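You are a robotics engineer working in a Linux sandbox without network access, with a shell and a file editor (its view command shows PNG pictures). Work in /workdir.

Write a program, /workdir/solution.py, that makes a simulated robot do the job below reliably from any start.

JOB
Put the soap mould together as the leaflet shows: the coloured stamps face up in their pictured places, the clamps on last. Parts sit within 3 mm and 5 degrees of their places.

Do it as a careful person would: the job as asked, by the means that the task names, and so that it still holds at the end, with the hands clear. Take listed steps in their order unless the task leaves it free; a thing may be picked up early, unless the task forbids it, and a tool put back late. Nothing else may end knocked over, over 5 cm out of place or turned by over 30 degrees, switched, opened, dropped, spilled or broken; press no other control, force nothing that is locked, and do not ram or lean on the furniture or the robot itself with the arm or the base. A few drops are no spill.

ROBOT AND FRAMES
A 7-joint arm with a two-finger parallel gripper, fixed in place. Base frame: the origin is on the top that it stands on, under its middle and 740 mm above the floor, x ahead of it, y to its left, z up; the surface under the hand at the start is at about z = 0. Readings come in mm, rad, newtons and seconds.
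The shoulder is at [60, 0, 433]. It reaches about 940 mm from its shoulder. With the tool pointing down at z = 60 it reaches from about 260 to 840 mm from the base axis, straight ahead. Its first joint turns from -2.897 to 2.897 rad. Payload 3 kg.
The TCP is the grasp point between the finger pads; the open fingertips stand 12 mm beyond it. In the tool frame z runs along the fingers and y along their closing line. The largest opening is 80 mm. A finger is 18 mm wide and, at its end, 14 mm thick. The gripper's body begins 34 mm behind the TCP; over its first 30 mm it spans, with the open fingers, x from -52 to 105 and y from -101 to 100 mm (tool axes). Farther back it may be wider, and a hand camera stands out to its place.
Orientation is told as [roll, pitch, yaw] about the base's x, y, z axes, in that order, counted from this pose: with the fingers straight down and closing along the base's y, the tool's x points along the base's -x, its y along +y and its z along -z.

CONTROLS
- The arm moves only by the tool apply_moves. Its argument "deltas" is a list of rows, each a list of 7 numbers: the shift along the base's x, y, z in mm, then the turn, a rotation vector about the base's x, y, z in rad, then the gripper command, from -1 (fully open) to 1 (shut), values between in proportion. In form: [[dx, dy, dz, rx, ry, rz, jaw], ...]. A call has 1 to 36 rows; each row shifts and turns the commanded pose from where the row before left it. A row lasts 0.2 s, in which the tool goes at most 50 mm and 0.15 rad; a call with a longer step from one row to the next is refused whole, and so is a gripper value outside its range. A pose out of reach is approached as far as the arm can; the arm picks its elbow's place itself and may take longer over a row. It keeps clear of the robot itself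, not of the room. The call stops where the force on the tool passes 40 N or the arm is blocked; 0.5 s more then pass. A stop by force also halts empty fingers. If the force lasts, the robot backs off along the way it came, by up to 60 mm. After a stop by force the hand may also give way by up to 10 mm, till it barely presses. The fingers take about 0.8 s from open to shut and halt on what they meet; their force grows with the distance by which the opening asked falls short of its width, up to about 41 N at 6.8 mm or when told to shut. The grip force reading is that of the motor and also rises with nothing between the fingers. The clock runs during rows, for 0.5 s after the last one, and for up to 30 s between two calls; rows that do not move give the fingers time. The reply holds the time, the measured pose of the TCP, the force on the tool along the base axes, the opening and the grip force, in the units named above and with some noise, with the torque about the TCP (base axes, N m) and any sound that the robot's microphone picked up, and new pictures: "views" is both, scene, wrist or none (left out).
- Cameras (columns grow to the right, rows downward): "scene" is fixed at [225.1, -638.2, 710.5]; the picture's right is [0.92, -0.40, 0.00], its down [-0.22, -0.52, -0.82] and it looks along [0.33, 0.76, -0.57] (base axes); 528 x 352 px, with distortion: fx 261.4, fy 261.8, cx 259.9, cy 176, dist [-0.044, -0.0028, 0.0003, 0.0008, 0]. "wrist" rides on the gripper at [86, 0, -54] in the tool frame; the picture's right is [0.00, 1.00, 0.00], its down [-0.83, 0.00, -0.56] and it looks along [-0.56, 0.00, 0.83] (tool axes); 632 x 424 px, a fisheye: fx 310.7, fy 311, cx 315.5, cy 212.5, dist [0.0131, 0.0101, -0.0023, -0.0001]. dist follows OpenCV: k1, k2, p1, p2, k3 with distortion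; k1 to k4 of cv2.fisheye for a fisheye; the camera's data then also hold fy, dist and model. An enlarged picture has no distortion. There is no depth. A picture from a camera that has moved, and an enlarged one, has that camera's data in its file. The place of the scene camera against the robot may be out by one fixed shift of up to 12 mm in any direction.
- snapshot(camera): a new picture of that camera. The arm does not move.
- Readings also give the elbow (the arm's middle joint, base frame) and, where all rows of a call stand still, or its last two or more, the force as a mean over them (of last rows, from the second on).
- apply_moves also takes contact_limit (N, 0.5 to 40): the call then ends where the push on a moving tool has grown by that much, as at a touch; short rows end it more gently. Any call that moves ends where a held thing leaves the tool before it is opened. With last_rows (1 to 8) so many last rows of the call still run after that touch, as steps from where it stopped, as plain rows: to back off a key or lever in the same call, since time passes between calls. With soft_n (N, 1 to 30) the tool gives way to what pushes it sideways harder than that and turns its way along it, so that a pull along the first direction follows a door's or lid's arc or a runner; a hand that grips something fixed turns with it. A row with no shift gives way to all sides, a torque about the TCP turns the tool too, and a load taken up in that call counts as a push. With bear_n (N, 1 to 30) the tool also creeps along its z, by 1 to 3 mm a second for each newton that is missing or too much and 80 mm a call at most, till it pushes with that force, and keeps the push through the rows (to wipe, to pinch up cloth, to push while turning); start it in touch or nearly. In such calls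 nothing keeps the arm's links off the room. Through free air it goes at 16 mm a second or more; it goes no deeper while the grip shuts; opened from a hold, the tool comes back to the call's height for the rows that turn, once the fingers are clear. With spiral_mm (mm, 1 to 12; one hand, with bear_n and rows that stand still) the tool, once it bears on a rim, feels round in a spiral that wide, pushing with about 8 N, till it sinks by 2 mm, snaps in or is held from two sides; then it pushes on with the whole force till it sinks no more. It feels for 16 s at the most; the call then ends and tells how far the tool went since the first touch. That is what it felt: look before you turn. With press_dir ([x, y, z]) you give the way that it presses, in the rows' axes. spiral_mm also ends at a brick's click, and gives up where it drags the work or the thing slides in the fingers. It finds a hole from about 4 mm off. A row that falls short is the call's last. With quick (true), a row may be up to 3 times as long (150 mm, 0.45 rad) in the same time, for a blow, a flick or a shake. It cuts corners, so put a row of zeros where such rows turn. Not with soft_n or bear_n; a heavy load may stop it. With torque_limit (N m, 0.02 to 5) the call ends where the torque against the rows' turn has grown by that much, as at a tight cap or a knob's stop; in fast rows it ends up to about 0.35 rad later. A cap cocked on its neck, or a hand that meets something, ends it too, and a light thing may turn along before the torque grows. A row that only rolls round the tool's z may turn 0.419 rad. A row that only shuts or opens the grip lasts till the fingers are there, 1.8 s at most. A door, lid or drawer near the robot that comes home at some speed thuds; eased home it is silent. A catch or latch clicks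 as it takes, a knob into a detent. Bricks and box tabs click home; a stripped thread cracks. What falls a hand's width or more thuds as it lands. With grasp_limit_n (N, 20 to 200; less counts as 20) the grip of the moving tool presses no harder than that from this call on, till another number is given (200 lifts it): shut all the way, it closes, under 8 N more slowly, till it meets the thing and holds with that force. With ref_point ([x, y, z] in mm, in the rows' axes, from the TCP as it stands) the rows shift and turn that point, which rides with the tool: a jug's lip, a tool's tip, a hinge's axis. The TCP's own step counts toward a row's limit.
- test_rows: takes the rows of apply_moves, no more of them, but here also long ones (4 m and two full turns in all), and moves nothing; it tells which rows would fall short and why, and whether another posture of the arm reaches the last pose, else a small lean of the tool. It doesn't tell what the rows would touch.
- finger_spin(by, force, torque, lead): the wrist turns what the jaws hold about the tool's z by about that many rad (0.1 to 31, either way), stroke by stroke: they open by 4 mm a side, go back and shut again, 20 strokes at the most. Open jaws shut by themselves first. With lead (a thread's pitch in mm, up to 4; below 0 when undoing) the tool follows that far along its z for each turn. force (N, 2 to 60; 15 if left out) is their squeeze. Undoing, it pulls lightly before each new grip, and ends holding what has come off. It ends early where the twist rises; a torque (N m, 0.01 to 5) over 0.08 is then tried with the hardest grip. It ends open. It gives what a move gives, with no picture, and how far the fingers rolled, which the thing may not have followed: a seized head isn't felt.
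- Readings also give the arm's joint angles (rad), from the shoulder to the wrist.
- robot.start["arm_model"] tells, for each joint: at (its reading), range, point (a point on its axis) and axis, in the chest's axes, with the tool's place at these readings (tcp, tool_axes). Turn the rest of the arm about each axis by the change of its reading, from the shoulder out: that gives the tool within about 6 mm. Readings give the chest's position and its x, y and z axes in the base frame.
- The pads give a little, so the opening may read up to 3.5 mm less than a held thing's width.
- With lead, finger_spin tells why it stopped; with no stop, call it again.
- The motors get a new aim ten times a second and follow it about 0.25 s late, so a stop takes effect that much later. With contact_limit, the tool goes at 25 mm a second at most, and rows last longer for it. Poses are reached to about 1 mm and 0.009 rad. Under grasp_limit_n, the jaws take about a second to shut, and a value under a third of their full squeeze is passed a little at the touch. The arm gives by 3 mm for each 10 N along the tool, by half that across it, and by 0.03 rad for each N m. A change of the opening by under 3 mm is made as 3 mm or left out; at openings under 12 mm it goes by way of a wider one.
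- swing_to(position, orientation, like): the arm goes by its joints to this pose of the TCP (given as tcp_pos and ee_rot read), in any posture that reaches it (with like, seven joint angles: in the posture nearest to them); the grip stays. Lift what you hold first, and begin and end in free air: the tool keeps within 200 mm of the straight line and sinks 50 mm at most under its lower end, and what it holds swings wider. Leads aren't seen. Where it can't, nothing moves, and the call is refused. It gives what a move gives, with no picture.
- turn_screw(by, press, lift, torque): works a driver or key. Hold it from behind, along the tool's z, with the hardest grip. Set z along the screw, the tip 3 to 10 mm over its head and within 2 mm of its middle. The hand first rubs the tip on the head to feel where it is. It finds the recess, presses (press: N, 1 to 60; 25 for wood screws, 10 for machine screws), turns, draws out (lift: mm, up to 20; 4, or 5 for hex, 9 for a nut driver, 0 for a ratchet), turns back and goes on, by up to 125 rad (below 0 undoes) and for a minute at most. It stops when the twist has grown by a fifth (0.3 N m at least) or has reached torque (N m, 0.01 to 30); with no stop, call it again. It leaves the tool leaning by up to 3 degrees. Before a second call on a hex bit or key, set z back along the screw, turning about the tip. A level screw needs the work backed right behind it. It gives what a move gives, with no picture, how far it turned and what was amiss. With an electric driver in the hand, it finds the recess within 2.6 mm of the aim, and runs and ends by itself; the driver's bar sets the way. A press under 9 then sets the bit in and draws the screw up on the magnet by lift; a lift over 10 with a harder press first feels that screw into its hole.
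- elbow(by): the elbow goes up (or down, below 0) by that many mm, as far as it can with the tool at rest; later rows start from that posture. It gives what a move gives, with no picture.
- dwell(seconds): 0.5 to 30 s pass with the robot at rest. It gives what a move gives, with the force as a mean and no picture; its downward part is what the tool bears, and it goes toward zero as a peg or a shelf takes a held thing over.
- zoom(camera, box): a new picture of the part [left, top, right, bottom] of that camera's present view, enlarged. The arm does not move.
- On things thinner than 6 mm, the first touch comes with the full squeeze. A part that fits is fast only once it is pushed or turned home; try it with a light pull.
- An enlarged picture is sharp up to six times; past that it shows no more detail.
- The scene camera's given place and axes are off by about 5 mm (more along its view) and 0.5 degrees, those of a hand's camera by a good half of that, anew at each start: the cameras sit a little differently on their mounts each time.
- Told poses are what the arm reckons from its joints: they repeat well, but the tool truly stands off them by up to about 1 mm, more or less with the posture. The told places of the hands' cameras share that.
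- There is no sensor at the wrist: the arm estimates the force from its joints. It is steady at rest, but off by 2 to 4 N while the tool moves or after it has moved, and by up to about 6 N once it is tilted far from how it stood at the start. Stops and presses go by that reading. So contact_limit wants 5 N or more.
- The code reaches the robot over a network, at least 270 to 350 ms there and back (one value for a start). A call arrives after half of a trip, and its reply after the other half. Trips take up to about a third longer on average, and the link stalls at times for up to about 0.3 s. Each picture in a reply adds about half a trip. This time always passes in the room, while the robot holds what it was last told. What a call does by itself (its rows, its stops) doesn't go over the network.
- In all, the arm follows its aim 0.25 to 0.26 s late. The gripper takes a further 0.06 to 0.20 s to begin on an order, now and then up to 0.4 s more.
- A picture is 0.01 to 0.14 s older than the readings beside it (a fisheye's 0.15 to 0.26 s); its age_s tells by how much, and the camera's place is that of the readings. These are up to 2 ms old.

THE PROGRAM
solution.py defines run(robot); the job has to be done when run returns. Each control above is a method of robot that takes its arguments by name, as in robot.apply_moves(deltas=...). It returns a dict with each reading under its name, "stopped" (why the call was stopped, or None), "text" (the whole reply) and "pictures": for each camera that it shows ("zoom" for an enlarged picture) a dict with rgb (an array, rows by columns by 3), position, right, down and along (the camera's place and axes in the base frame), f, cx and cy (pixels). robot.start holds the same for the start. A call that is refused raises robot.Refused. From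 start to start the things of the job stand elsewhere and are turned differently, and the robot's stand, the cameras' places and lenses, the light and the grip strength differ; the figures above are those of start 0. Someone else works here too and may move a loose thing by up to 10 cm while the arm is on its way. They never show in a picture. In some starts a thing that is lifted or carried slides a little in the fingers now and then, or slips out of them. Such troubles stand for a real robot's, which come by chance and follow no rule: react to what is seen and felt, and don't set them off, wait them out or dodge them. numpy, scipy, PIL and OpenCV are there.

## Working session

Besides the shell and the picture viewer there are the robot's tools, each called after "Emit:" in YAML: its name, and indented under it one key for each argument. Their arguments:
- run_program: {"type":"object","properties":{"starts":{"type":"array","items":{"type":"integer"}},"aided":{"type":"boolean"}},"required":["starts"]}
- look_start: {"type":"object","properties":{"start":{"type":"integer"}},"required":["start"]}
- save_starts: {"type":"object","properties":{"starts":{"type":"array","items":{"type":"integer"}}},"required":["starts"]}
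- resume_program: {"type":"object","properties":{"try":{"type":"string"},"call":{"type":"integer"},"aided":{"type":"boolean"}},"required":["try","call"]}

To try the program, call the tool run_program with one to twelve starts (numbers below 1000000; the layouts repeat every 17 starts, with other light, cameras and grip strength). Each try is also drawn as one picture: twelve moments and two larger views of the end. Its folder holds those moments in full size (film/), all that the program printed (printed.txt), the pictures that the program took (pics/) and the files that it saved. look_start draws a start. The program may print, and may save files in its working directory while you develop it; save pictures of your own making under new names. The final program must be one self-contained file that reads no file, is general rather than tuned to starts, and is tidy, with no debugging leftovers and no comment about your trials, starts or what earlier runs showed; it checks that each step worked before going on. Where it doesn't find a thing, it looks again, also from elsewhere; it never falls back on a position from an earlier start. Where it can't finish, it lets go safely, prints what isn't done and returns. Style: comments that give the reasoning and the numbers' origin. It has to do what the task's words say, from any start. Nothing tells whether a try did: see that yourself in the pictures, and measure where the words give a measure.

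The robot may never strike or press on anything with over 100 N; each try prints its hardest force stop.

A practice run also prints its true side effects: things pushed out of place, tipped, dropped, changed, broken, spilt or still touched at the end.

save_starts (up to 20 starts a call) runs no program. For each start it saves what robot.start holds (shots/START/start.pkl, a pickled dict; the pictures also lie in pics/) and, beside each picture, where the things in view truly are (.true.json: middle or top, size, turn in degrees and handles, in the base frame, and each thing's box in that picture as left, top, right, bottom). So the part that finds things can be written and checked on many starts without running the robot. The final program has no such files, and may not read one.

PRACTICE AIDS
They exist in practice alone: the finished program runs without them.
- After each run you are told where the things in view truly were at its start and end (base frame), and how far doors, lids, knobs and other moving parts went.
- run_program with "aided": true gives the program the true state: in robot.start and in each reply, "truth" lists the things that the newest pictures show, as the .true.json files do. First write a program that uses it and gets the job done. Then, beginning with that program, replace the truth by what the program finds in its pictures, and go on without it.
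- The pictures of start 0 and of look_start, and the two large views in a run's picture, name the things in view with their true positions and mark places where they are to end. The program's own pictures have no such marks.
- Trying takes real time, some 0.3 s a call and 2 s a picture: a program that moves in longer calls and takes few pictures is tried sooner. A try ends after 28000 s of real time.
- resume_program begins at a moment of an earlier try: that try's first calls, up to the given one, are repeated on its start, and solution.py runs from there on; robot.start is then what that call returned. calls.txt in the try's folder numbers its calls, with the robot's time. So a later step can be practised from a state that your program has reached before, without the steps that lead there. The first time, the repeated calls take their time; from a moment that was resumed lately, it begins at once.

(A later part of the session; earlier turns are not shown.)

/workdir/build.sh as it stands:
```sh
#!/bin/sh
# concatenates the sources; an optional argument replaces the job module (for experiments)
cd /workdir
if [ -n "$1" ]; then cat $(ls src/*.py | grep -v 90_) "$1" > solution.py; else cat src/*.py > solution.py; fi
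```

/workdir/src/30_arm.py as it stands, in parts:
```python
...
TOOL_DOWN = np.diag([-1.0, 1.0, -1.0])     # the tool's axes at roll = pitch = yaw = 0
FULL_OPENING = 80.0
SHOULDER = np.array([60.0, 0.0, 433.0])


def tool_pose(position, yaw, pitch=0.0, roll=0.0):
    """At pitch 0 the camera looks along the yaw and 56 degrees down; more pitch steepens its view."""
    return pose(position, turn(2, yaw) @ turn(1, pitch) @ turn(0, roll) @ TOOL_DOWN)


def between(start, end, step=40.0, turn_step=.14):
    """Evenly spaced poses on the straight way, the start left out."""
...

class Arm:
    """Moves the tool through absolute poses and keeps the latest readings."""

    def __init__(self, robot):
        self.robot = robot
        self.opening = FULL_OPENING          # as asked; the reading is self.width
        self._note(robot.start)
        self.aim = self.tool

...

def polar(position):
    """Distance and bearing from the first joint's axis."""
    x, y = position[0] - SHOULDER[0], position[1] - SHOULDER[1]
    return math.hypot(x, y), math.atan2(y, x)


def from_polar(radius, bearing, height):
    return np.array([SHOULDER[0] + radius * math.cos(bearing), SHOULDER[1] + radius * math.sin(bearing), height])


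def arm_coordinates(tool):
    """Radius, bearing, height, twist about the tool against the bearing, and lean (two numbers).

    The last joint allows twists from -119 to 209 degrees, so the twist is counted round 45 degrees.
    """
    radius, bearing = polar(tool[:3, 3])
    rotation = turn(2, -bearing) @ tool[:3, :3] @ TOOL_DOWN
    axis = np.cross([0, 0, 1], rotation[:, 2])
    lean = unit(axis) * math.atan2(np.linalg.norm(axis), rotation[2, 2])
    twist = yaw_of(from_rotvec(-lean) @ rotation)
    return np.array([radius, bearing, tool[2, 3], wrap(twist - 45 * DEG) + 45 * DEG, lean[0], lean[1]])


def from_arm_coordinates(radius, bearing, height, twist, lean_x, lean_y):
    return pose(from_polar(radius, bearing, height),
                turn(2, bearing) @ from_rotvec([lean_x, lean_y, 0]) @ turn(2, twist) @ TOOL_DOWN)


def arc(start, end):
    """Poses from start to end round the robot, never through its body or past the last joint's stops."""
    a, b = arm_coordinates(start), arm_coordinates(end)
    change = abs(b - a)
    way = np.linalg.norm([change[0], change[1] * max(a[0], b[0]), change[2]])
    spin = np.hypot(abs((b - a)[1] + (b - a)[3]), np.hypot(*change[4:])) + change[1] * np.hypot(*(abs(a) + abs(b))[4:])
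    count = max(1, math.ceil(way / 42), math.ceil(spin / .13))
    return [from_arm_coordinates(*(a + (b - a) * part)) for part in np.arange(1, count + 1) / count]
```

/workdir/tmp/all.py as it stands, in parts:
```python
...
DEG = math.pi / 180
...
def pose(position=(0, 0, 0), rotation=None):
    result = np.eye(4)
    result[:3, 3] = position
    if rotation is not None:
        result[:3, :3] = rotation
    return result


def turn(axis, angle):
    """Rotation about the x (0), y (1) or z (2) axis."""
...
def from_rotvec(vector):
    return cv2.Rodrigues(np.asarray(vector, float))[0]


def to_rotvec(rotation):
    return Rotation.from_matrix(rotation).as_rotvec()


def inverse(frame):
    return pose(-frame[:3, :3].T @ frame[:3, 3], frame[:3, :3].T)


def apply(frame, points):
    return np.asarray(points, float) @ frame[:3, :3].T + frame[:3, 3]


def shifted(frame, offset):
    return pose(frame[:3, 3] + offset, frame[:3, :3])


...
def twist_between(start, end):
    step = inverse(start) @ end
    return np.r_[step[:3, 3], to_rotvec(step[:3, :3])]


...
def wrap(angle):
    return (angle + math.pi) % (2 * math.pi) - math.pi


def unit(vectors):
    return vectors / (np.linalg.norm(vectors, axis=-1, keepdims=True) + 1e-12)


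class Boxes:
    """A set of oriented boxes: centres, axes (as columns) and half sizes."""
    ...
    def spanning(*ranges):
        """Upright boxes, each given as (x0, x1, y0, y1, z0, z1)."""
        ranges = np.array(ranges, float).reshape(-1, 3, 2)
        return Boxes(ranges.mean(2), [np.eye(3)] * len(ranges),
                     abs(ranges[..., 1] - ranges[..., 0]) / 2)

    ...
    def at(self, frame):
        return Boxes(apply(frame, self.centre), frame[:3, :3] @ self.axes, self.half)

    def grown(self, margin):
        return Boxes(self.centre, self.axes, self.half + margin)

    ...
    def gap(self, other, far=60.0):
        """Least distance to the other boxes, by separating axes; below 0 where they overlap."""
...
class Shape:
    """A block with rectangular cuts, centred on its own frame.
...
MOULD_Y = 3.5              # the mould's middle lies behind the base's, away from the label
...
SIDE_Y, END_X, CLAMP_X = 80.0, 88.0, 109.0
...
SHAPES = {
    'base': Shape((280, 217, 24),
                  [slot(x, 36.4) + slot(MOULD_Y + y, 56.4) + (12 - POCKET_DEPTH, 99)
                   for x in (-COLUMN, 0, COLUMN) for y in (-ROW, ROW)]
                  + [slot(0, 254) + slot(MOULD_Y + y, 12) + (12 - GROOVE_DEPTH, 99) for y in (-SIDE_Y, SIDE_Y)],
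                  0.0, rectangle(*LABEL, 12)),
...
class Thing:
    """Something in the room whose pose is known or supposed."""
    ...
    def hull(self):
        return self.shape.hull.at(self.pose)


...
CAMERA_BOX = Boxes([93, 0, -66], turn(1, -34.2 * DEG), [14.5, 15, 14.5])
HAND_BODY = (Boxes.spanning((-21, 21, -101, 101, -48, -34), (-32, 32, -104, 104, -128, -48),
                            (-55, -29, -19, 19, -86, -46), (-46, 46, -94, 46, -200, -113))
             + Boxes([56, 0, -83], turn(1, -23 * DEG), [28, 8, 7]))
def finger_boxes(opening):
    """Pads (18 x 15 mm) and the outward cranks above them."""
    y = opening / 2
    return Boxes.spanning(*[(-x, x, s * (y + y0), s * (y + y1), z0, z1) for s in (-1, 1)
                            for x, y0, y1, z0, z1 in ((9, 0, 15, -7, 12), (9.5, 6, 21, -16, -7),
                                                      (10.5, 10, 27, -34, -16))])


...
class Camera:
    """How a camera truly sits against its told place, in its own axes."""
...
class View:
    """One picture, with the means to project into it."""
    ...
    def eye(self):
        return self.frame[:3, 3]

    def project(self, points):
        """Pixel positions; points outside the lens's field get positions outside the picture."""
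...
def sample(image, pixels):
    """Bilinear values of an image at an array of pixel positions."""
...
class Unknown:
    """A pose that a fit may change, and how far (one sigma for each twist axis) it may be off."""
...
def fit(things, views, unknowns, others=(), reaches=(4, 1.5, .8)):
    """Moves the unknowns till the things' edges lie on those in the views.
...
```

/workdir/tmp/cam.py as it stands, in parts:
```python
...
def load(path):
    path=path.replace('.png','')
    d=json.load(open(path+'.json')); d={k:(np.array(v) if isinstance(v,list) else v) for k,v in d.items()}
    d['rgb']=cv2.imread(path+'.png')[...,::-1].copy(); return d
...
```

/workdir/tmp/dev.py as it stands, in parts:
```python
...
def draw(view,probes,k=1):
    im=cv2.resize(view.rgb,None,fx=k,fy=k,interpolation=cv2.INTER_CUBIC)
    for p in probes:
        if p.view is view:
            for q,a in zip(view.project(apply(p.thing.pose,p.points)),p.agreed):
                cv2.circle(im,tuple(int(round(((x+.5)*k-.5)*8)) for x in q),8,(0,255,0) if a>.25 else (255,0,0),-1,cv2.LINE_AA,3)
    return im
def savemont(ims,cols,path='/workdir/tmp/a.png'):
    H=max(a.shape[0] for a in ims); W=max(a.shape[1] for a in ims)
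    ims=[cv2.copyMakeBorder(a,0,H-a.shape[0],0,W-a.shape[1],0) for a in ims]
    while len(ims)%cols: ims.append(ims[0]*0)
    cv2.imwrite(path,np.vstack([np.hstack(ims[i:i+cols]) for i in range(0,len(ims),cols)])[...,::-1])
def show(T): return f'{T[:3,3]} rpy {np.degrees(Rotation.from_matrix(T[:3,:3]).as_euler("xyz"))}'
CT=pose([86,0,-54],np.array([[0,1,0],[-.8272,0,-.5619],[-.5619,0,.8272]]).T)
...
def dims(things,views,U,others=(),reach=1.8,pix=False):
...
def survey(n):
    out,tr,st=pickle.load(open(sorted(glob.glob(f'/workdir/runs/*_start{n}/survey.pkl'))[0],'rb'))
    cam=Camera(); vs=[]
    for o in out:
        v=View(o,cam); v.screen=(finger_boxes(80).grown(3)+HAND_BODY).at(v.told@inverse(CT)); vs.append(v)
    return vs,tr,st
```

View /workdir/tmp/a.png

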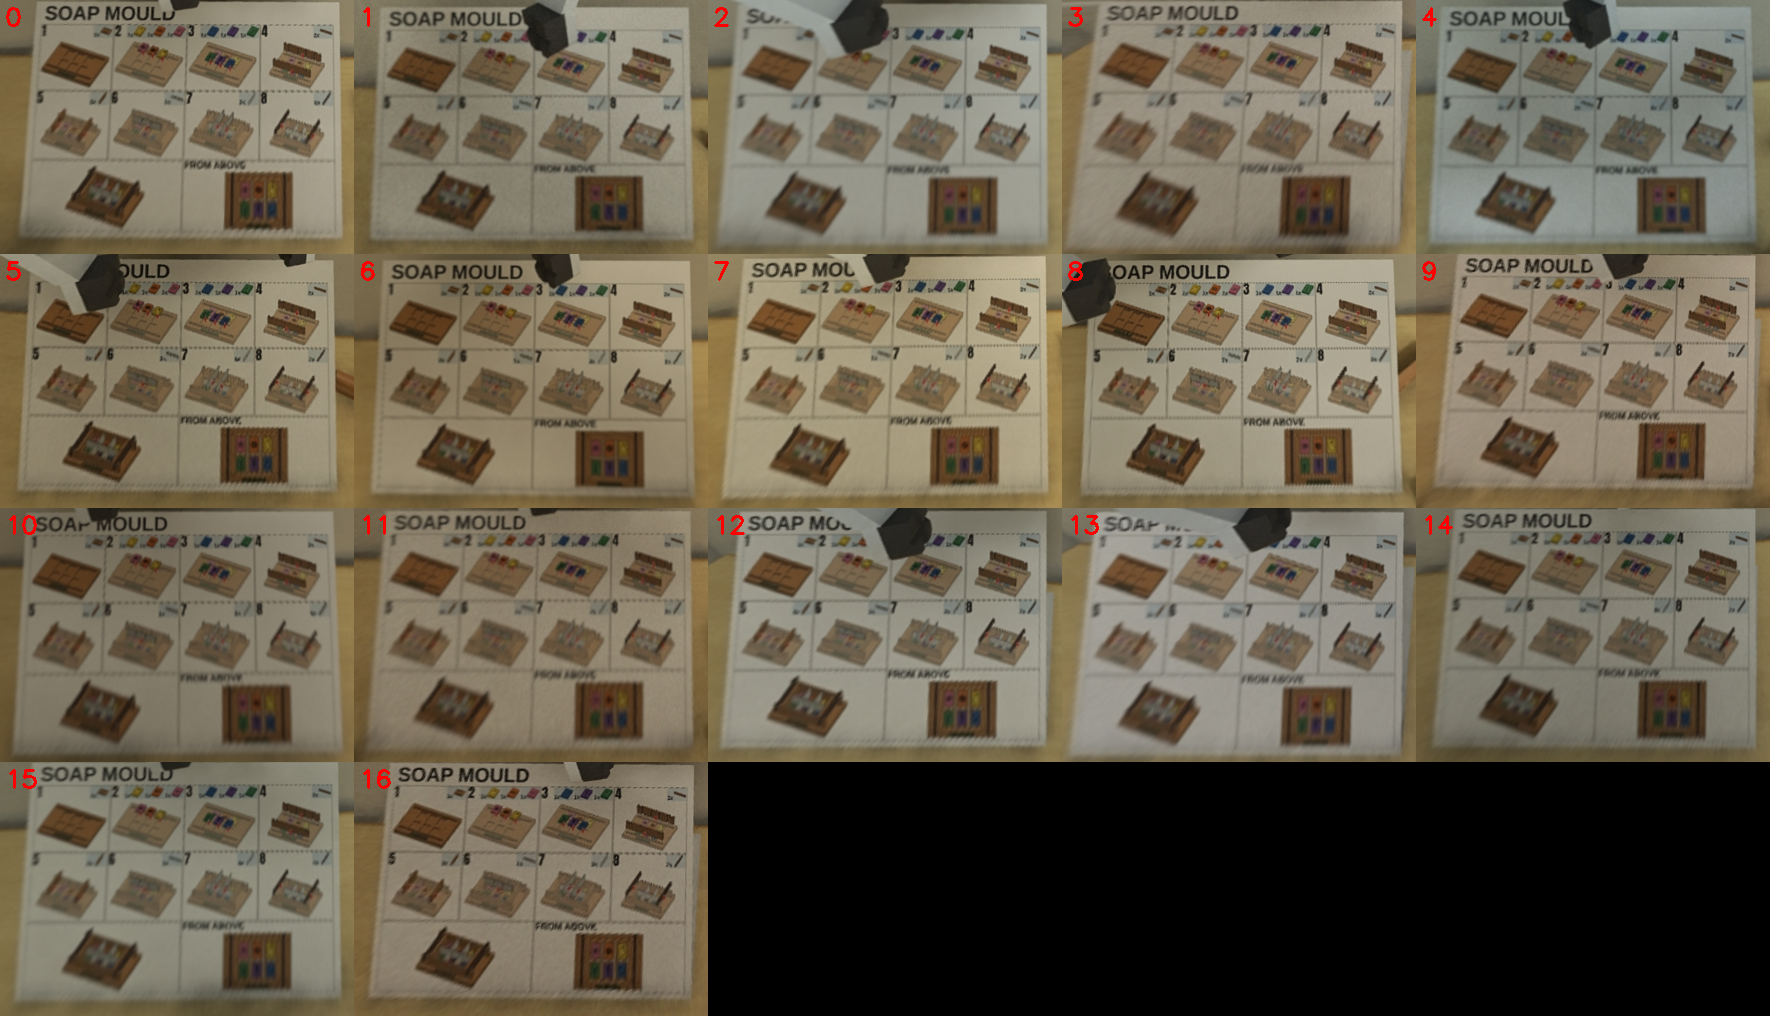

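```bash
cd /workdir
python3 - <<'E'
s=open('src/30_arm.py').read()
i=s.index('class Arm:')
head=s[:i]
new=head+'''def polar(position):
    """Distance and bearing from the first joint's axis."""
    x, y = position[0] - SHOULDER[0], position[1] - SHOULDER[1]
    return math.hypot(x, y), math.atan2(y, x)


def from_polar(radius, bearing, height):
    return np.array([SHOULDER[0] + radius * math.cos(bearing), SHOULDER[1] + radius * math.sin(bearing), height])


class Kinematics:
    """The arm's model, to choose postures and to tell what is within reach."""

    def __init__(self, start):
        model = start['arm_model']
        chest = pose(start['chest position'], np.array(start['chest axes']).T)
        self.at, self.range = np.array(model['at']), np.array(model['range'])
        self.points = apply(chest, model['point'])
        self.axes = unit(np.array(model['axis']) @ chest[:3, :3].T)
        left, _, right = np.linalg.svd(np.array(model['tool_axes']).T)
        self.tool = chest @ pose(model['tcp'], left @ right)

    def forward(self, joints):
        """The tool's pose, and a point on each joint's axis with that axis."""
        frame, points, axes = np.eye(4), [], []
        for point, axis, angle in zip(self.points, self.axes, joints - self.at):
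            points.append(frame[:3, :3] @ point + frame[:3, 3])
            axes.append(frame[:3, :3] @ axis)
            rotation = from_rotvec(axis * angle)
            frame = frame @ pose(point - rotation @ point, rotation)
        return frame @ self.tool, np.array(points), np.array(axes)

    def solve(self, tool, guess=None):
        """Joint angles for the pose with the elbow up, or None if it is out of reach."""
        if guess is None:
            bearing = polar(apply(tool, [0, 0, -200]))[1]
            heading = tool[:3, 1]
            twist = wrap(math.atan2(-heading[0], heading[1]) - bearing - 45 * DEG) + 45 * DEG
            guess = [bearing, .4, 0, 2.0, 0, .8, -twist]
        joints = np.array(guess, float)
        low, high = self.range.T + [[JOINT_MARGIN], [-JOINT_MARGIN]]
        for _ in range(40):
            now, points, axes = self.forward(joints)
            # 200 mm is the tool's length: it makes turns comparable with shifts.
            miss = np.r_[tool[:3, 3] - now[:3, 3], 200 * to_rotvec(tool[:3, :3] @ now[:3, :3].T)]
            if np.linalg.norm(miss) < .5:
                return joints
            slope = np.c_[np.cross(axes, now[:3, 3] - points), 200 * axes].T
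            # The third and fifth joints take the arm out of its upright plane: they are used sparingly.
            ease = np.array([1, 1, .1, 1, .3, 1, 1])
            for _ in range(2):
                step = ease * (slope.T @ np.linalg.solve((slope * ease) @ slope.T + 30 * np.eye(6), miss))
                ease[((joints <= low) & (step < 0)) | ((joints >= high) & (step > 0))] = 0
            moved = np.clip(joints + step * min(1, .5 / abs(step).max()), low, high)
            if abs(moved - joints).max() < 2e-4:
                break
            joints = moved
        return None


class Arm:
    """Moves the tool through absolute poses and keeps the latest readings."""

    def __init__(self, robot):
        self.robot = robot
        self.model = Kinematics(robot.start)
        self.opening = FULL_OPENING          # as asked; the reading is self.width
        self._note(robot.start)
        self.aim = self.tool

    def _note(self, reply):
        self.reply = reply
        self.tool = pose(reply['tcp_pos'], Rotation.from_euler('xyz', reply['ee_rot']).as_matrix() @ TOOL_DOWN)
        self.width = reply['width']
        self.force = np.array(reply.get('mean force', reply['ft_force']))
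        self.joints = np.array(reply['joint angles'])

    def _rows(self, poses, start):
        jaw = 1 - 2 * self.opening / FULL_OPENING
        return [[*map(float, b[:3, 3] - a[:3, 3]), *map(float, to_rotvec(b[:3, :3] @ a[:3, :3].T)), float(jaw)]
                for a, b in zip([start] + poses, poses)]

    def follow(self, poses, **options):
        """Goes through the poses, one a row.  Returns why it was stopped, or None."""
        for first in range(0, len(poses), 36):
            chunk = poses[first:first + 36]
            self._note(self.robot.apply_moves(deltas=self._rows(chunk, self.aim), **options))
            self.aim = chunk[-1]
            why = self.reply['stopped'] or ('out of reach' in self.reply['text'] and 'out of reach')
            if why:
                self.aim = self.tool
                return why
        return None

    def move(self, target, step=40.0, rest=0, **options):
        return self.follow(between(self.aim, target, step) + [target] * rest, **options)

    def swing(self, target, joints):
        angles = Rotation.from_matrix(target[:3, :3] @ TOOL_DOWN).as_euler('xyz')
        self._note(self.robot.swing_to(position=target[:3, 3].tolist(), orientation=angles.tolist(),
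                                       like=joints.tolist()))
        self.aim = self.tool if self.reply['stopped'] else target
        return self.reply['stopped']

    def set_opening(self, opening, **options):
        self.opening = float(np.clip(opening, 0, FULL_OPENING))
        return self.follow([self.aim] * 3, **options)


'''
new=new.replace("SHOULDER = np.array([60.0, 0.0, 433.0])\n","SHOULDER = np.array([60.0, 0.0, 433.0])\nJOINT_MARGIN = 0.04                        # rad kept from every joint's stop\n")
open('src/30_arm.py','w').write(new)
E
cat > tmp/t1.py <<'E'
exec(open('/workdir/tmp/dev.py').read())
vs,tr,st=survey(21)
K=Kinematics(st)
print(show(K.forward(np.array([2.857, -0.815, -1.585, 1.89, -0.771, 1.463, 0.532]))[0]))
t=time.time()
for z in (10,60,400):
  for tw in (0,90,180):
    for p in (-30,-15,0,15,30,45):
        ok=[r for r in range(60,1000,10) if K.solve(pose(from_polar(r,.3,z),turn(2,.3)@turn(1,p*DEG)@turn(2,tw*DEG)@TOOL_DOWN)) is not None]
        print(f'z{z} tw{tw} lean{p}: {min(ok)}-{max(ok)} ({len(ok)-(max(ok)-min(ok))//10-1})',end=' | ')
    print()
print((time.time()-t)/54/94)
E
python3 tmp/t1.py
cat > tmp/job.py <<'E'
import pickle
def run(robot):
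    a=Arm(robot)
    up=shifted(a.tool,[0,0,max(0,400-a.tool[2,3])]); a.move(up)
    out=[];truth={}
    P=[(360,b,38) for b in (80,40,0,-40,-80)]+[(560,b,16) for b in (-60,-25,10,45,75)]
    for r,b,p in P:
        T=tool_pose(from_polar(r,b*DEG,400),b*DEG,p*DEG)
        q=a.model.solve(T); t=a.reply['t']
        s=a.swing(T,q)
        if b in(80,0,-60): print(s,round(a.reply['t']-t,1),twist_between(T,a.tool).round(3),(a.joints-q).round(2))
        s=a.follow([T],views='wrist')
        if b in(80,0,-60): print(s,twist_between(T,a.tool).round(3))
        out.append(a.reply['pictures']['wrist'])
        for t in a.reply['truth']: truth[t['name'],tuple(t['centre'])]=t
    for t in robot.start['truth']: truth[t['name'],tuple(t['centre'])]=t
    pickle.dump((out,list(truth.values()),robot.start),open('survey2.pkl','wb'))
E
./build.sh tmp/job.py
```

```text
[377.87 460.14 400.41] rpy [ 179.99   -7.95 -124.49]
z10 tw0 lean-30: 100-830 (-46) | z10 tw0 lean-15: 410-810 (0) | z10 tw0 lean0: 250-770 (0) | z10 tw0 lean15: 130-720 (0) | z10 tw0 lean30: 60-660 (0) | z10 tw0 lean45: 60-600 (0) | 
z10 tw90 lean-30: 570-830 (0) | z10 tw90 lean-15: 410-810 (0) | z10 tw90 lean0: 250-770 (0) | z10 tw90 lean15: 130-720 (0) | z10 tw90 lean30: 60-660 (0) | z10 tw90 lean45: 60-600 (0) | 
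z10 tw180 lean-30: 100-830 (-46) | z10 tw180 lean-15: 410-810 (0) | z10 tw180 lean0: 250-770 (0) | z10 tw180 lean15: 130-720 (0) | z10 tw180 lean30: 60-660 (0) | z10 tw180 lean45: 60-600 (0) | 
z60 tw0 lean-30: 100-850 (-44) | z60 tw0 lean-15: 380-830 (0) | z60 tw0 lean0: 230-780 (0) | z60 tw0 lean15: 140-730 (0) | z60 tw0 lean30: 60-670 (-1) | z60 tw0 lean45: 60-610 (0) | 
z60 tw90 lean-30: 60-850 (-45) | z60 tw90 lean-15: 380-830 (0) | z60 tw90 lean0: 230-780 (0) | z60 tw90 lean15: 140-730 (0) | z60 tw90 lean30: 60-670 (0) | z60 tw90 lean45: 60-610 (0) | 
z60 tw180 lean-30: 60-850 (-44) | z60 tw180 lean-15: 380-830 (0) | z60 tw180 lean0: 230-780 (0) | z60 tw180 lean15: 140-730 (0) | z60 tw180 lean30: 60-670 (0) | z60 tw180 lean45: 60-610 (0) | 
z400 tw0 lean-30: 340-890 (0) | z400 tw0 lean-15: 270-840 (-1) | z400 tw0 lean0: 190-780 (-1) | z400 tw0 lean15: 130-720 (0) | z400 tw0 lean30: 70-660 (-1) | z400 tw0 lean45: 60-610 (0) | 
z400 tw90 lean-30: 340-890 (0) | z400 tw90 lean-15: 270-840 (-1) | z400 tw90 lean0: 190-780 (-1) | z400 tw90 lean15: 130-720 (0) | z400 tw90 lean30: 70-660 (-1) | z400 tw90 lean45: 60-610 (0) | 
z400 tw180 lean-30: 340-890 (0) | z400 tw180 lean-15: 270-840 (-1) | z400 tw180 lean0: 190-780 (-1) | z400 tw180 lean15: 130-720 (0) | z400 tw180 lean30: 70-660 (-1) | z400 tw180 lean45: 60-610 (0) | 
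0.005143931054805939
```

Emit:
run_program:
  starts: [20]
  aided: true

```text
start 20: the program ran to its end; ended at 35 s after 21 calls; force stops 0; side effects: none; picture: runs/013_start20/film.png
truly, at the start (base frame, mm): pink soap stamp middle [257.0, -184.0, 6.0], turned -4.0 degrees; orange soap stamp middle [175.0, 43.0, 6.0], turned 176.0 degrees; yellow soap stamp middle [177.0, -99.0, 6.0], turned 85.0 degrees; green soap stamp middle [371.0, -175.0, 6.0], turned -42.0 degrees; purple soap stamp middle [581.0, 15.0, 6.0], turned 99.0 degrees; blue soap stamp middle [270.0, -64.0, 6.0], turned -78.0 degrees; dark mould clamp middle [-6.0, 369.0, 14.0], turned -1.0 degrees; dark mould clamp middle [248.0, 567.0, 20.0], turned -90.0 degrees; long divider middle [296.0, 567.0, 29.0], turned -90.0 degrees; mould side middle [344.0, 566.0, 33.0], turned -90.0 degrees; mould side middle [392.0, 566.0, 33.0], turned 90.0 degrees; short divider middle [350.0, -35.0, 29.0], turned -90.0 degrees; short divider middle [392.0, -35.0, 29.0], turned -90.0 degrees; mould end middle [454.0, 236.0, 23.0], turned -69.0 degrees; mould end middle [549.0, -125.0, 6.0], turned -2.0 degrees; leaflet middle [605.0, 326.0, 133.0], turned -90.0 degrees
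truly, at the end (base frame, mm): pink soap stamp middle [257.0, -184.0, 6.0], turned -4.0 degrees; orange soap stamp middle [175.0, 43.0, 6.0], turned 176.0 degrees; yellow soap stamp middle [177.0, -99.0, 6.0], turned 85.0 degrees; green soap stamp middle [371.0, -175.0, 6.0], turned -42.0 degrees; purple soap stamp middle [581.0, 15.0, 6.0], turned 99.0 degrees; blue soap stamp middle [270.0, -64.0, 6.0], turned -78.0 degrees; dark mould clamp middle [-6.0, 369.0, 14.0], turned -1.0 degrees; dark mould clamp middle [248.0, 567.0, 20.0], turned -90.0 degrees; long divider middle [296.0, 567.0, 29.0], turned -90.0 degrees; mould side middle [344.0, 566.0, 33.0], turned -90.0 degrees; mould side middle [392.0, 566.0, 33.0], turned 90.0 degrees; short divider middle [350.0, -35.0, 29.0], turned -90.0 degrees; short divider middle [392.0, -35.0, 29.0], turned -90.0 degrees; mould end middle [454.0, 236.0, 23.0], turned -69.0 degrees; mould end middle [549.0, -125.0, 6.0], turned -2.0 degrees; slotted rest middle [296.0, 567.0, 10.0], turned -90.0 degrees
None 2.3 [ 0.325  0.564  0.127 -0.    -0.002  0.003] [-0.06 -0.    0.06  0.    0.01  0.   -0.  ]
None [ 0.446 -0.16   0.094  0.001 -0.002  0.002]
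None 2.4 [-0.438 -0.9   -0.089  0.    -0.001 -0.003] [ 0.04 -0.   -0.04  0.   -0.   -0.   -0.  ]
None [-0.377  0.    -0.167 -0.003 -0.001 -0.002]
None 2.1 [ 0.     0.297 -0.312  0.004  0.002 -0.   ] [-0.05  0.    0.05 -0.   -0.01  0.01  0.01]
None [ 0.     0.297 -0.312  0.004  0.002  0.002]
```

```bash
cd /workdir && cat > tmp/sv.py <<'E'
exec(open('/workdir/tmp/dev.py').read())
out,tr,st=pickle.load(open(sorted(glob.glob(f'runs/*_start{sys.argv[1]}/survey2.pkl'))[-1],'rb'))
savemont([o['rgb'] for o in out[:5]]+[st['pictures']['scene']['rgb']],3)
E
python3 tmp/sv.py 20
```

```text
(no output)
```

View /workdir/tmp/a.png

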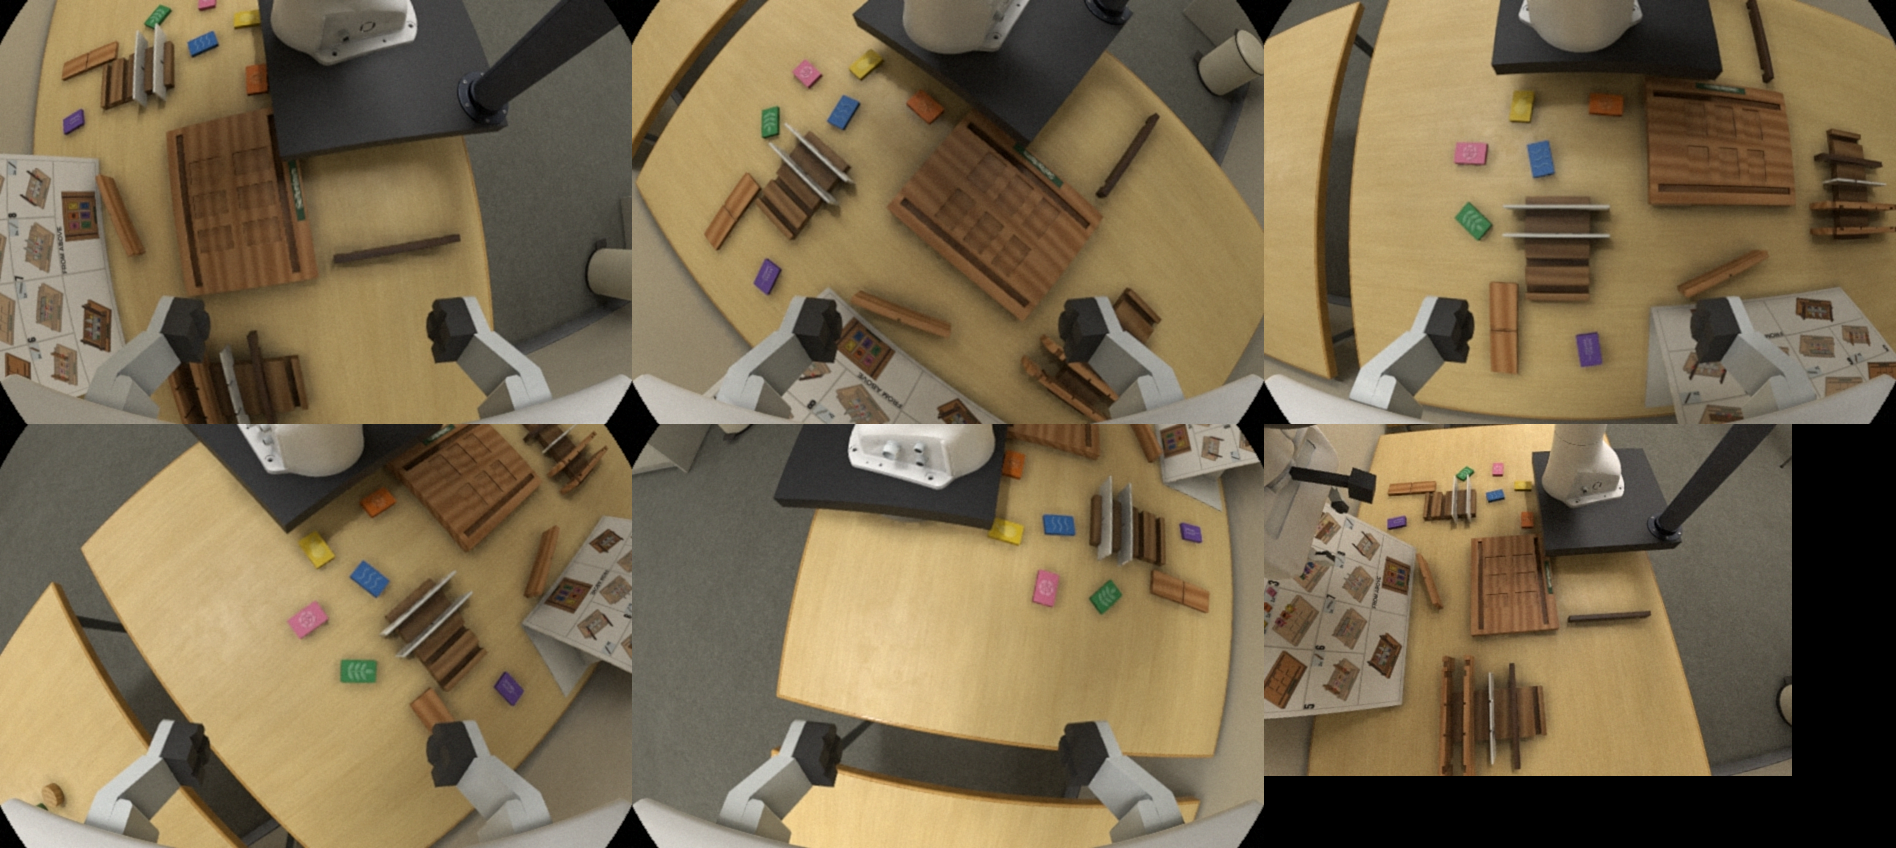

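```bash
cd /workdir && cat >> tmp/dev.py <<'E'
def survey2(n):
    out,tr,st=pickle.load(open(sorted(glob.glob(f'/workdir/runs/*_start{n}/survey2.pkl'))[-1],'rb'))
    cam=Camera(); vs=[]
    for o in out:
        v=View(o,cam); v.screen=(finger_boxes(80).grown(3)+HAND_BODY).at(v.told@inverse(CT)); vs.append(v)
    return vs,tr,st
def tri(obs):
    from scipy.optimize import least_squares
    r=least_squares(lambda p:np.concatenate([v.project(p)-np.array(q) for v,q in obs]),[200,0,50]); return r.x,abs(r.fun).max()
E
cat > tmp/t1.py <<'E'
exec(open('/workdir/tmp/dev.py').read())
vs,tr,st=survey2(20)
print('FL top',tri([(vs[0],(281,151)),(vs[2],(1720-1264,66))]))
print('FR top',tri([(vs[2],(1494-1264,65)),(vs[3],(286,524-424)),(vs[4],(1000-632,522-424))]))
SHAPES['plate']=Shape((330,340,30))
p=Thing('plate',pose([-10,30,85]))
SHAPES['sheet']=Shape((420,1,322))
t=[t for t in tr if t['name']=='leaflet'][0]
T=pose(t['centre'],turn(2,t['yaw']*DEG)@turn(0,-35*DEG)); s=Thing('sheet',T)
U=[Unknown(s,'pose',[10,30,10,.2,.01,.02])]
pr=fit([s],vs,U,reaches=(30,15,8,4,2)); print(show(s.pose)); dims([s],vs,U,reach=8)
savemont([draw(vs[i],pr) for i in (2,7,8,9)],2)
E
python3 tmp/t1.py
```

```text
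FL top (array([142.04, 211.82, 111.08]), np.float64(0.1204329081201081))
FR top (array([ 152.02, -125.22,  105.96]), np.float64(3.3573204221942063))
[585.82 327.79 137.12] rpy [-28.51   0.73 -89.95]

 sheet x: 210.0>208.95 
 sheet y: -0.5>-0.00 0.5>-0.01 
 sheet z: -161.0>-158.89 161.0>158.84 
```

View /workdir/tmp/a.png

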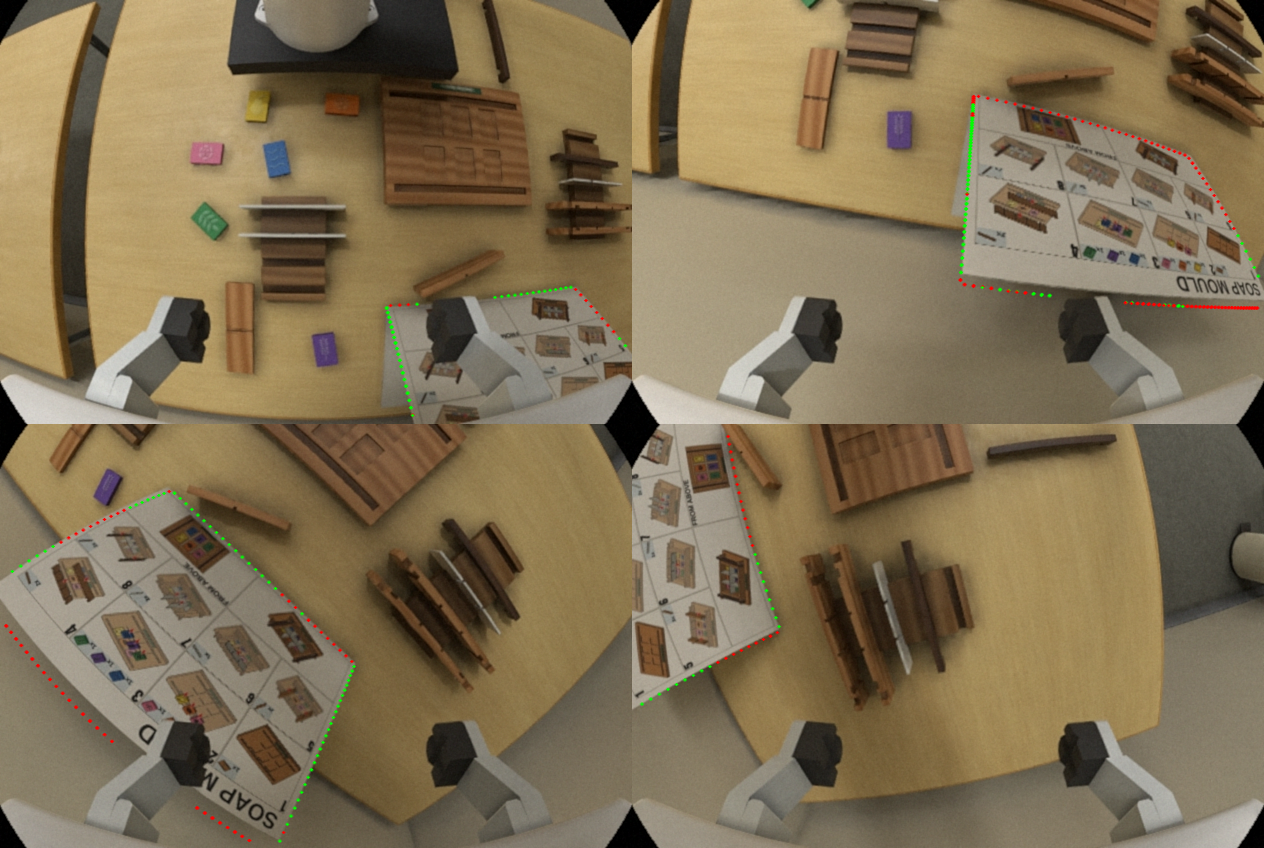

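```bash
cd /workdir && cat > tmp/t1.py <<'E'
exec(open('/workdir/tmp/dev.py').read())
vs,tr,st=survey2(20)
cam=vs[0].camera
t=[t for t in tr if 'base' in t['name']][0]
b=Thing('base',pose(t['centre'],turn(2,t['yaw']*DEG)))
SHAPES['plate']=Shape((380,335,30))
p=Thing('plate',pose([-45,43,85]))
UC=Unknown(cam,'offset',[2,2,2,.005,.005,.005])
fit([b],vs,[Unknown(b,'pose',[3,3,.5,.002,.002,.02]),UC],others=[p],reaches=(8,4,2,1.5)); print(show(b.pose),show(cam.offset))
SHAPES['sheet']=Shape((420,1,297))
t=[t for t in tr if t['name']=='leaflet'][0]; print(t)
T=pose([580,327,132],turn(2,t['yaw']*DEG)@turn(0,-28*DEG)); s=Thing('sheet',T)
U=[Unknown(s,'pose',[10,30,10,.2,.01,.02])]
pr=fit([s],vs,U,reaches=(20,10,5,3)); print(show(s.pose),apply(s.pose,[[0,0,-148.5],[0,0,148.5]])); dims([s],vs,U,reach=4)
ims=[]
for z,i in ((100,0),(100,2),(100,4),(100,1)):
    xs=np.arange(250,-300,-1.25);ys=np.arange(300,-200,-1.25)
    P=np.stack(np.broadcast_arrays(xs[:,None],ys[None],z+0*xs[:,None]),-1)
    im=np.clip(sample(vs[i].rgb,vs[i].project(P))**.6*10,0,255).astype(np.uint8)
    for x in range(-300,251,50): im[max(0,int((250-x)/1.25)-1),::4]=(255,0,0)
    for y in range(-200,301,50): im[::4,max(0,int((300-y)/1.25)-1)]=(255,0,0)
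    ims.append(im)
savemont(ims,4)
E
python3 tmp/t1.py
```

```text
[234.6  251.06  12.42] rpy [ -0.02   0.01 -90.03] [-0.46  0.91 -0.22] rpy [-0.2  -0.19 -0.12]
{'name': 'leaflet', 'centre': [605.0, 326.0, 133.0], 'size': [420.0, 193.0, 265.0], 'yaw': -90.0, 'tilt': 0, 'foot_top_z': [0.0, 265.0]}
[585.86 326.1  136.96] rpy [-31.08   0.18 -89.42] [[509.19 325.73   9.78]
 [662.52 326.48 264.13]]

 sheet x: 210.0>211.01 
 sheet y: -0.5>-0.41 0.5>0.41 
 sheet z: -148.5>-150.65 148.5>150.67 
```

View /workdir/tmp/a.png

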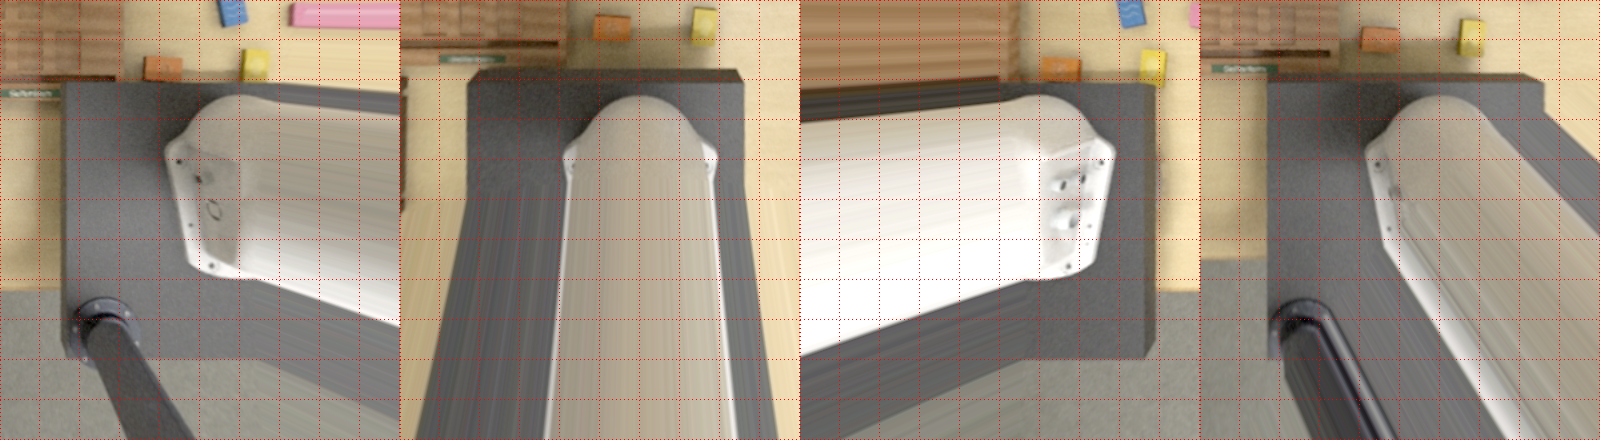

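```bash
cd /workdir
cat > tmp/t1.py <<'E'
exec(open('/workdir/tmp/dev.py').read())
plate=Boxes.spanning((-200,146,-130,215,60,100))
for n in range(17,34):
    vs,tr,st=survey(n)
    t=[t for t in tr if 'base' in t['name']][0]; B=pose(t['centre'],turn(2,t['yaw']*DEG))
    g=[Thing('clamp',B@pose([s*CLAMP_X,MOULD_Y,50],turn(2,90*DEG))).hull.gap(plate,200) for s in(-1,1)]
    g2=Thing('side',B@pose([0,MOULD_Y-80,31])).hull.gap(plate,200)
    rs=[polar(apply(B,[x,y,0]))[0] for x in(-109,0,109) for y in (-76,0,83)]
    st_=[(t['name'][0],round(polar(t['centre'])[0]),round(Thing('stamp',pose(t['centre'][:2]+[80],turn(2,t['yaw']*DEG))).hull.gap(plate,200))) for t in tr if 'stamp' in t['name'] and polar(t['centre'])[0]<250]
    print(n%17,t['centre'],t['yaw'],'clamp gap',round(min(g)),'side',round(g2),'r',round(min(rs)),round(max(rs)),st_)
vs,tr,st=survey2(20)
SHAPES['plate']=Shape((346,345,40)); p=Thing('plate',pose([-27,42.5,80]))
vs[0].camera.offset=pose([-.46,.91,-.22],Rotation.from_euler('xyz',[-.2,-.19,-.12],degrees=True).as_matrix())
for v in vs: v.screen=v.screen+Boxes.spanning((-90,130,-90,90,100,500))
dims([p],vs[:5],[Unknown(p,'pose',[1e-3]*6)],reach=8)
E
python3 tmp/t1.py
```

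```text
0 [285.0, 200.0, 12.0] -90.0 clamp gap 38 side 56 r 175 436 [('o', 204, 88), ('g', 242, 66)]
1 [285.0, 400.0, 12.0] -90.0 clamp gap 70 side 58 r 327 595 [('b', 164, 44)]
2 [449.0, 46.0, 12.0] -135.0 clamp gap 151 side 155 r 259 529 [('o', 159, 42), ('y', 197, 86), ('b', 201, 21)]
3 [235.0, 250.0, 12.0] -90.0 clamp gap -12 side 6 r 172 442 [('o', 123, 9), ('y', 153, 2), ('b', 220, 93)]
4 [285.0, 400.0, 12.0] -90.0 clamp gap 70 side 58 r 327 595 [('g', 214, 32), ('b', 169, 24)]
5 [413.0, 11.0, 12.0] -135.0 clamp gap 115 side 119 r 223 490 [('p', 157, 20), ('b', 164, -16)]
6 [235.0, 350.0, 12.0] -90.0 clamp gap 20 side 8 r 261 527 [('o', 206, 27), ('y', 182, 64), ('g', 234, 84), ('p', 214, 80)]
7 [413.0, 82.0, 12.0] -135.0 clamp gap 115 side 119 r 230 499 [('o', 153, 33), ('y', 163, 2), ('b', 140, 2)]
8 [343.0, -60.0, 12.0] -135.0 clamp gap 45 side 49 r 174 421 [('y', 229, 53)]
9 [449.0, 117.0, 12.0] -135.0 clamp gap 151 side 155 r 275 542 [('p', 219, 63), ('o', 203, 93), ('g', 227, 44)]
10 [285.0, 100.0, 12.0] -90.0 clamp gap 38 side 56 r 149 372 [('o', 175, 22)]
11 [284.0, 200.0, 12.0] -90.0 clamp gap 38 side 56 r 174 436 [('g', 249, 62), ('p', 208, 88)]
12 [484.0, 82.0, 12.0] -135.0 clamp gap 186 side 190 r 299 569 [('o', 241, 65), ('b', 175, 49)]
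13 [550.0, -135.0, 12.0] 180.0 clamp gap 200 side 200 r 386 637 [('p', 207, 93), ('b', 204, 35)]
14 [285.0, 200.0, 12.0] -90.0 clamp gap 38 side 56 r 175 436 [('o', 204, 87)]
15 [285.0, 200.0, 12.0] -90.0 clamp gap 38 side 56 r 175 436 [('o', 130, 4), ('y', 212, 43), ('g', 239, 61)]
16 [284.0, 300.0, 12.0] -90.0 clamp gap 38 side 56 r 242 511 [('p', 197, 80), ('o', 124, -12)]

 plate x: 173.0>173.04 
 plate y: -172.5>-171.63 172.5>174.20 
 plate z: -20.0>-15.85 20.0>18.76 
```

```bash
cd /workdir
cat > tmp/job.py <<'E'
def run(robot):
    a=Arm(robot)
    a.move(shifted(a.tool,[0,0,max(0,400-a.tool[2,3])]))
    plate=Boxes.spanning((-200,146,-130,215,64,100)); hand=HAND_BODY+CAMERA_BOX+finger_boxes(80)
    def L(p,tw,lean,b=0): return pose(p,turn(2,b*DEG)@turn(1,lean*DEG)@turn(2,tw*DEG)@TOOL_DOWN)
    for name,T,d in (('A',L([240,43,8],180,25),[-3,0,0]),('B',L([240,43,8],0,40),[-3,0,0]),('C',L([208,170,130],90,0),[0,0,-3]),('C2',L([208,170,130],-90,0),[0,0,-3]),
                     ('D',L([330,0,60],0,0),[-3,0,0]),('E',L([240,43,8],0,25),[-3,0,0]),('F',L([60,330,60],0,0),[0,-3,0])):
        H=shifted(T,[40,0,300-T[2,3]]); q=a.model.solve(H)
        if q is None: print(name,'noik'); continue
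        a.swing(H,q)
        ps=between(H,T,1000,10)+[shifted(T,np.array(d)*k) for k in range(1,36)]
        r=robot.test_rows(deltas=a._rows(ps,H))
        import re
        tx=str(r.get('would fall short',r['text']))
        m=re.search(r'rows? (\d+)',tx); k=int(m.group(1))-1 if m else 35
        print(name,tx[:330]); print('   at',ps[k][:3,3],'gap',round(hand.at(ps[k]).gap(plate),1),'ik',a.model.solve(ps[k]) is not None)
E
./build.sh tmp/job.py
```

```text
(no output)
```

Emit:
run_program:
  starts: [20]

```text
start 20: the program ran to its end; ended at 21 s after 11 calls; force stops 0; side effects: none; picture: runs/014_start20/film.png
truly, at the start (base frame, mm): pink soap stamp middle [257.0, -184.0, 6.0], turned -4.0 degrees; orange soap stamp middle [175.0, 43.0, 6.0], turned 176.0 degrees; yellow soap stamp middle [177.0, -99.0, 6.0], turned 85.0 degrees; green soap stamp middle [371.0, -175.0, 6.0], turned -42.0 degrees; purple soap stamp middle [581.0, 15.0, 6.0], turned 99.0 degrees; blue soap stamp middle [270.0, -64.0, 6.0], turned -78.0 degrees; dark mould clamp middle [-6.0, 369.0, 14.0], turned -1.0 degrees; dark mould clamp middle [248.0, 567.0, 20.0], turned -90.0 degrees; long divider middle [296.0, 567.0, 29.0], turned -90.0 degrees; mould side middle [344.0, 566.0, 33.0], turned -90.0 degrees; mould side middle [392.0, 566.0, 33.0], turned 90.0 degrees; short divider middle [350.0, -35.0, 29.0], turned -90.0 degrees; short divider middle [392.0, -35.0, 29.0], turned -90.0 degrees; mould end middle [454.0, 236.0, 23.0], turned -69.0 degrees; mould end middle [549.0, -125.0, 6.0], turned -2.0 degrees; leaflet middle [605.0, 326.0, 133.0], turned -90.0 degrees
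truly, at the end (base frame, mm): pink soap stamp middle [257.0, -184.0, 6.0], turned -4.0 degrees; orange soap stamp middle [175.0, 43.0, 6.0], turned 176.0 degrees; yellow soap stamp middle [177.0, -99.0, 6.0], turned 85.0 degrees; green soap stamp middle [371.0, -175.0, 6.0], turned -42.0 degrees; purple soap stamp middle [581.0, 15.0, 6.0], turned 99.0 degrees; blue soap stamp middle [270.0, -64.0, 6.0], turned -78.0 degrees; dark mould clamp middle [-6.0, 369.0, 14.0], turned -1.0 degrees; dark mould clamp middle [248.0, 567.0, 20.0], turned -90.0 degrees; long divider middle [296.0, 567.0, 29.0], turned -90.0 degrees; mould side middle [344.0, 566.0, 33.0], turned -90.0 degrees; mould side middle [392.0, 566.0, 33.0], turned 90.0 degrees; short divider middle [350.0, -35.0, 29.0], turned -90.0 degrees; short divider middle [392.0, -35.0, 29.0], turned -90.0 degrees; mould end middle [454.0, 236.0, 23.0], turned -69.0 degrees; mould end middle [549.0, -125.0, 6.0], turned -2.0 degrees; soap mould base middle [235.0, 250.0, 12.0], turned -90.0 degrees
A row 24, 25, 26, 27, 28, 29, 30, 31, 32, 33, 34, 35, 36 (row 24: the arm would meet the robot's body; short by 5.0 mm and 0.0 rad; no clear posture reaches the last pose from here)
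   at [171.  43.   8.] gap -5.4 ik True
B row 19, 20, 21, 22, 23, 24, 25, 26, 27, 28, 29, 30, 31, 32, 33, 34, 35, 36 (row 19: the arm would meet the robot's body; short by 4.0 mm and 0.0 rad; no clear posture reaches the last pose from here; it does with the tool turned by [0.0, 0.524, 0.0] rad about the base axes)
   at [186.  43.   8.] gap 4.9 ik True
C noik
C2 noik
D row 25, 26, 27, 28, 29, 30, 31, 32, 33, 34, 35, 36 (row 25: the arm would meet the robot's body; short by 4.0 mm and 0.0 rad; no clear posture reaches the last pose from here; it does with the tool turned by [0.0, 0.524, 0.0] rad about the base axes)
   at [258.   0.  60.] gap 15.8 ik False
E row 11, 12, 13, 14, 15, 16, 17, 18, 19, 20, 21, 22, 23, 24, 25, 26, 27, 28, 29, 30, 31, 32, 33, 34, 35, 36 (row 11: the arm would meet the robot's body; short by 5.0 mm and 0.0 rad; no clear posture reaches the last pose from here)
   at [210.  43.   8.] gap -5.9 ik True
F row 7, 8, 9, 10, 11, 12, 13, 14, 15, 16, 17, 18, 19, 20, 21, 22, 23, 24, 25, 26, 27, 28, 29, 30, 31, 32, 33, 34, 35, 36 (row 7: the arm would meet the robot's body; short by 4.0 mm and 0.0 rad; no clear posture reaches the last pose from here)
   at [ 60. 312.  60.] gap -4.0 ik True
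```

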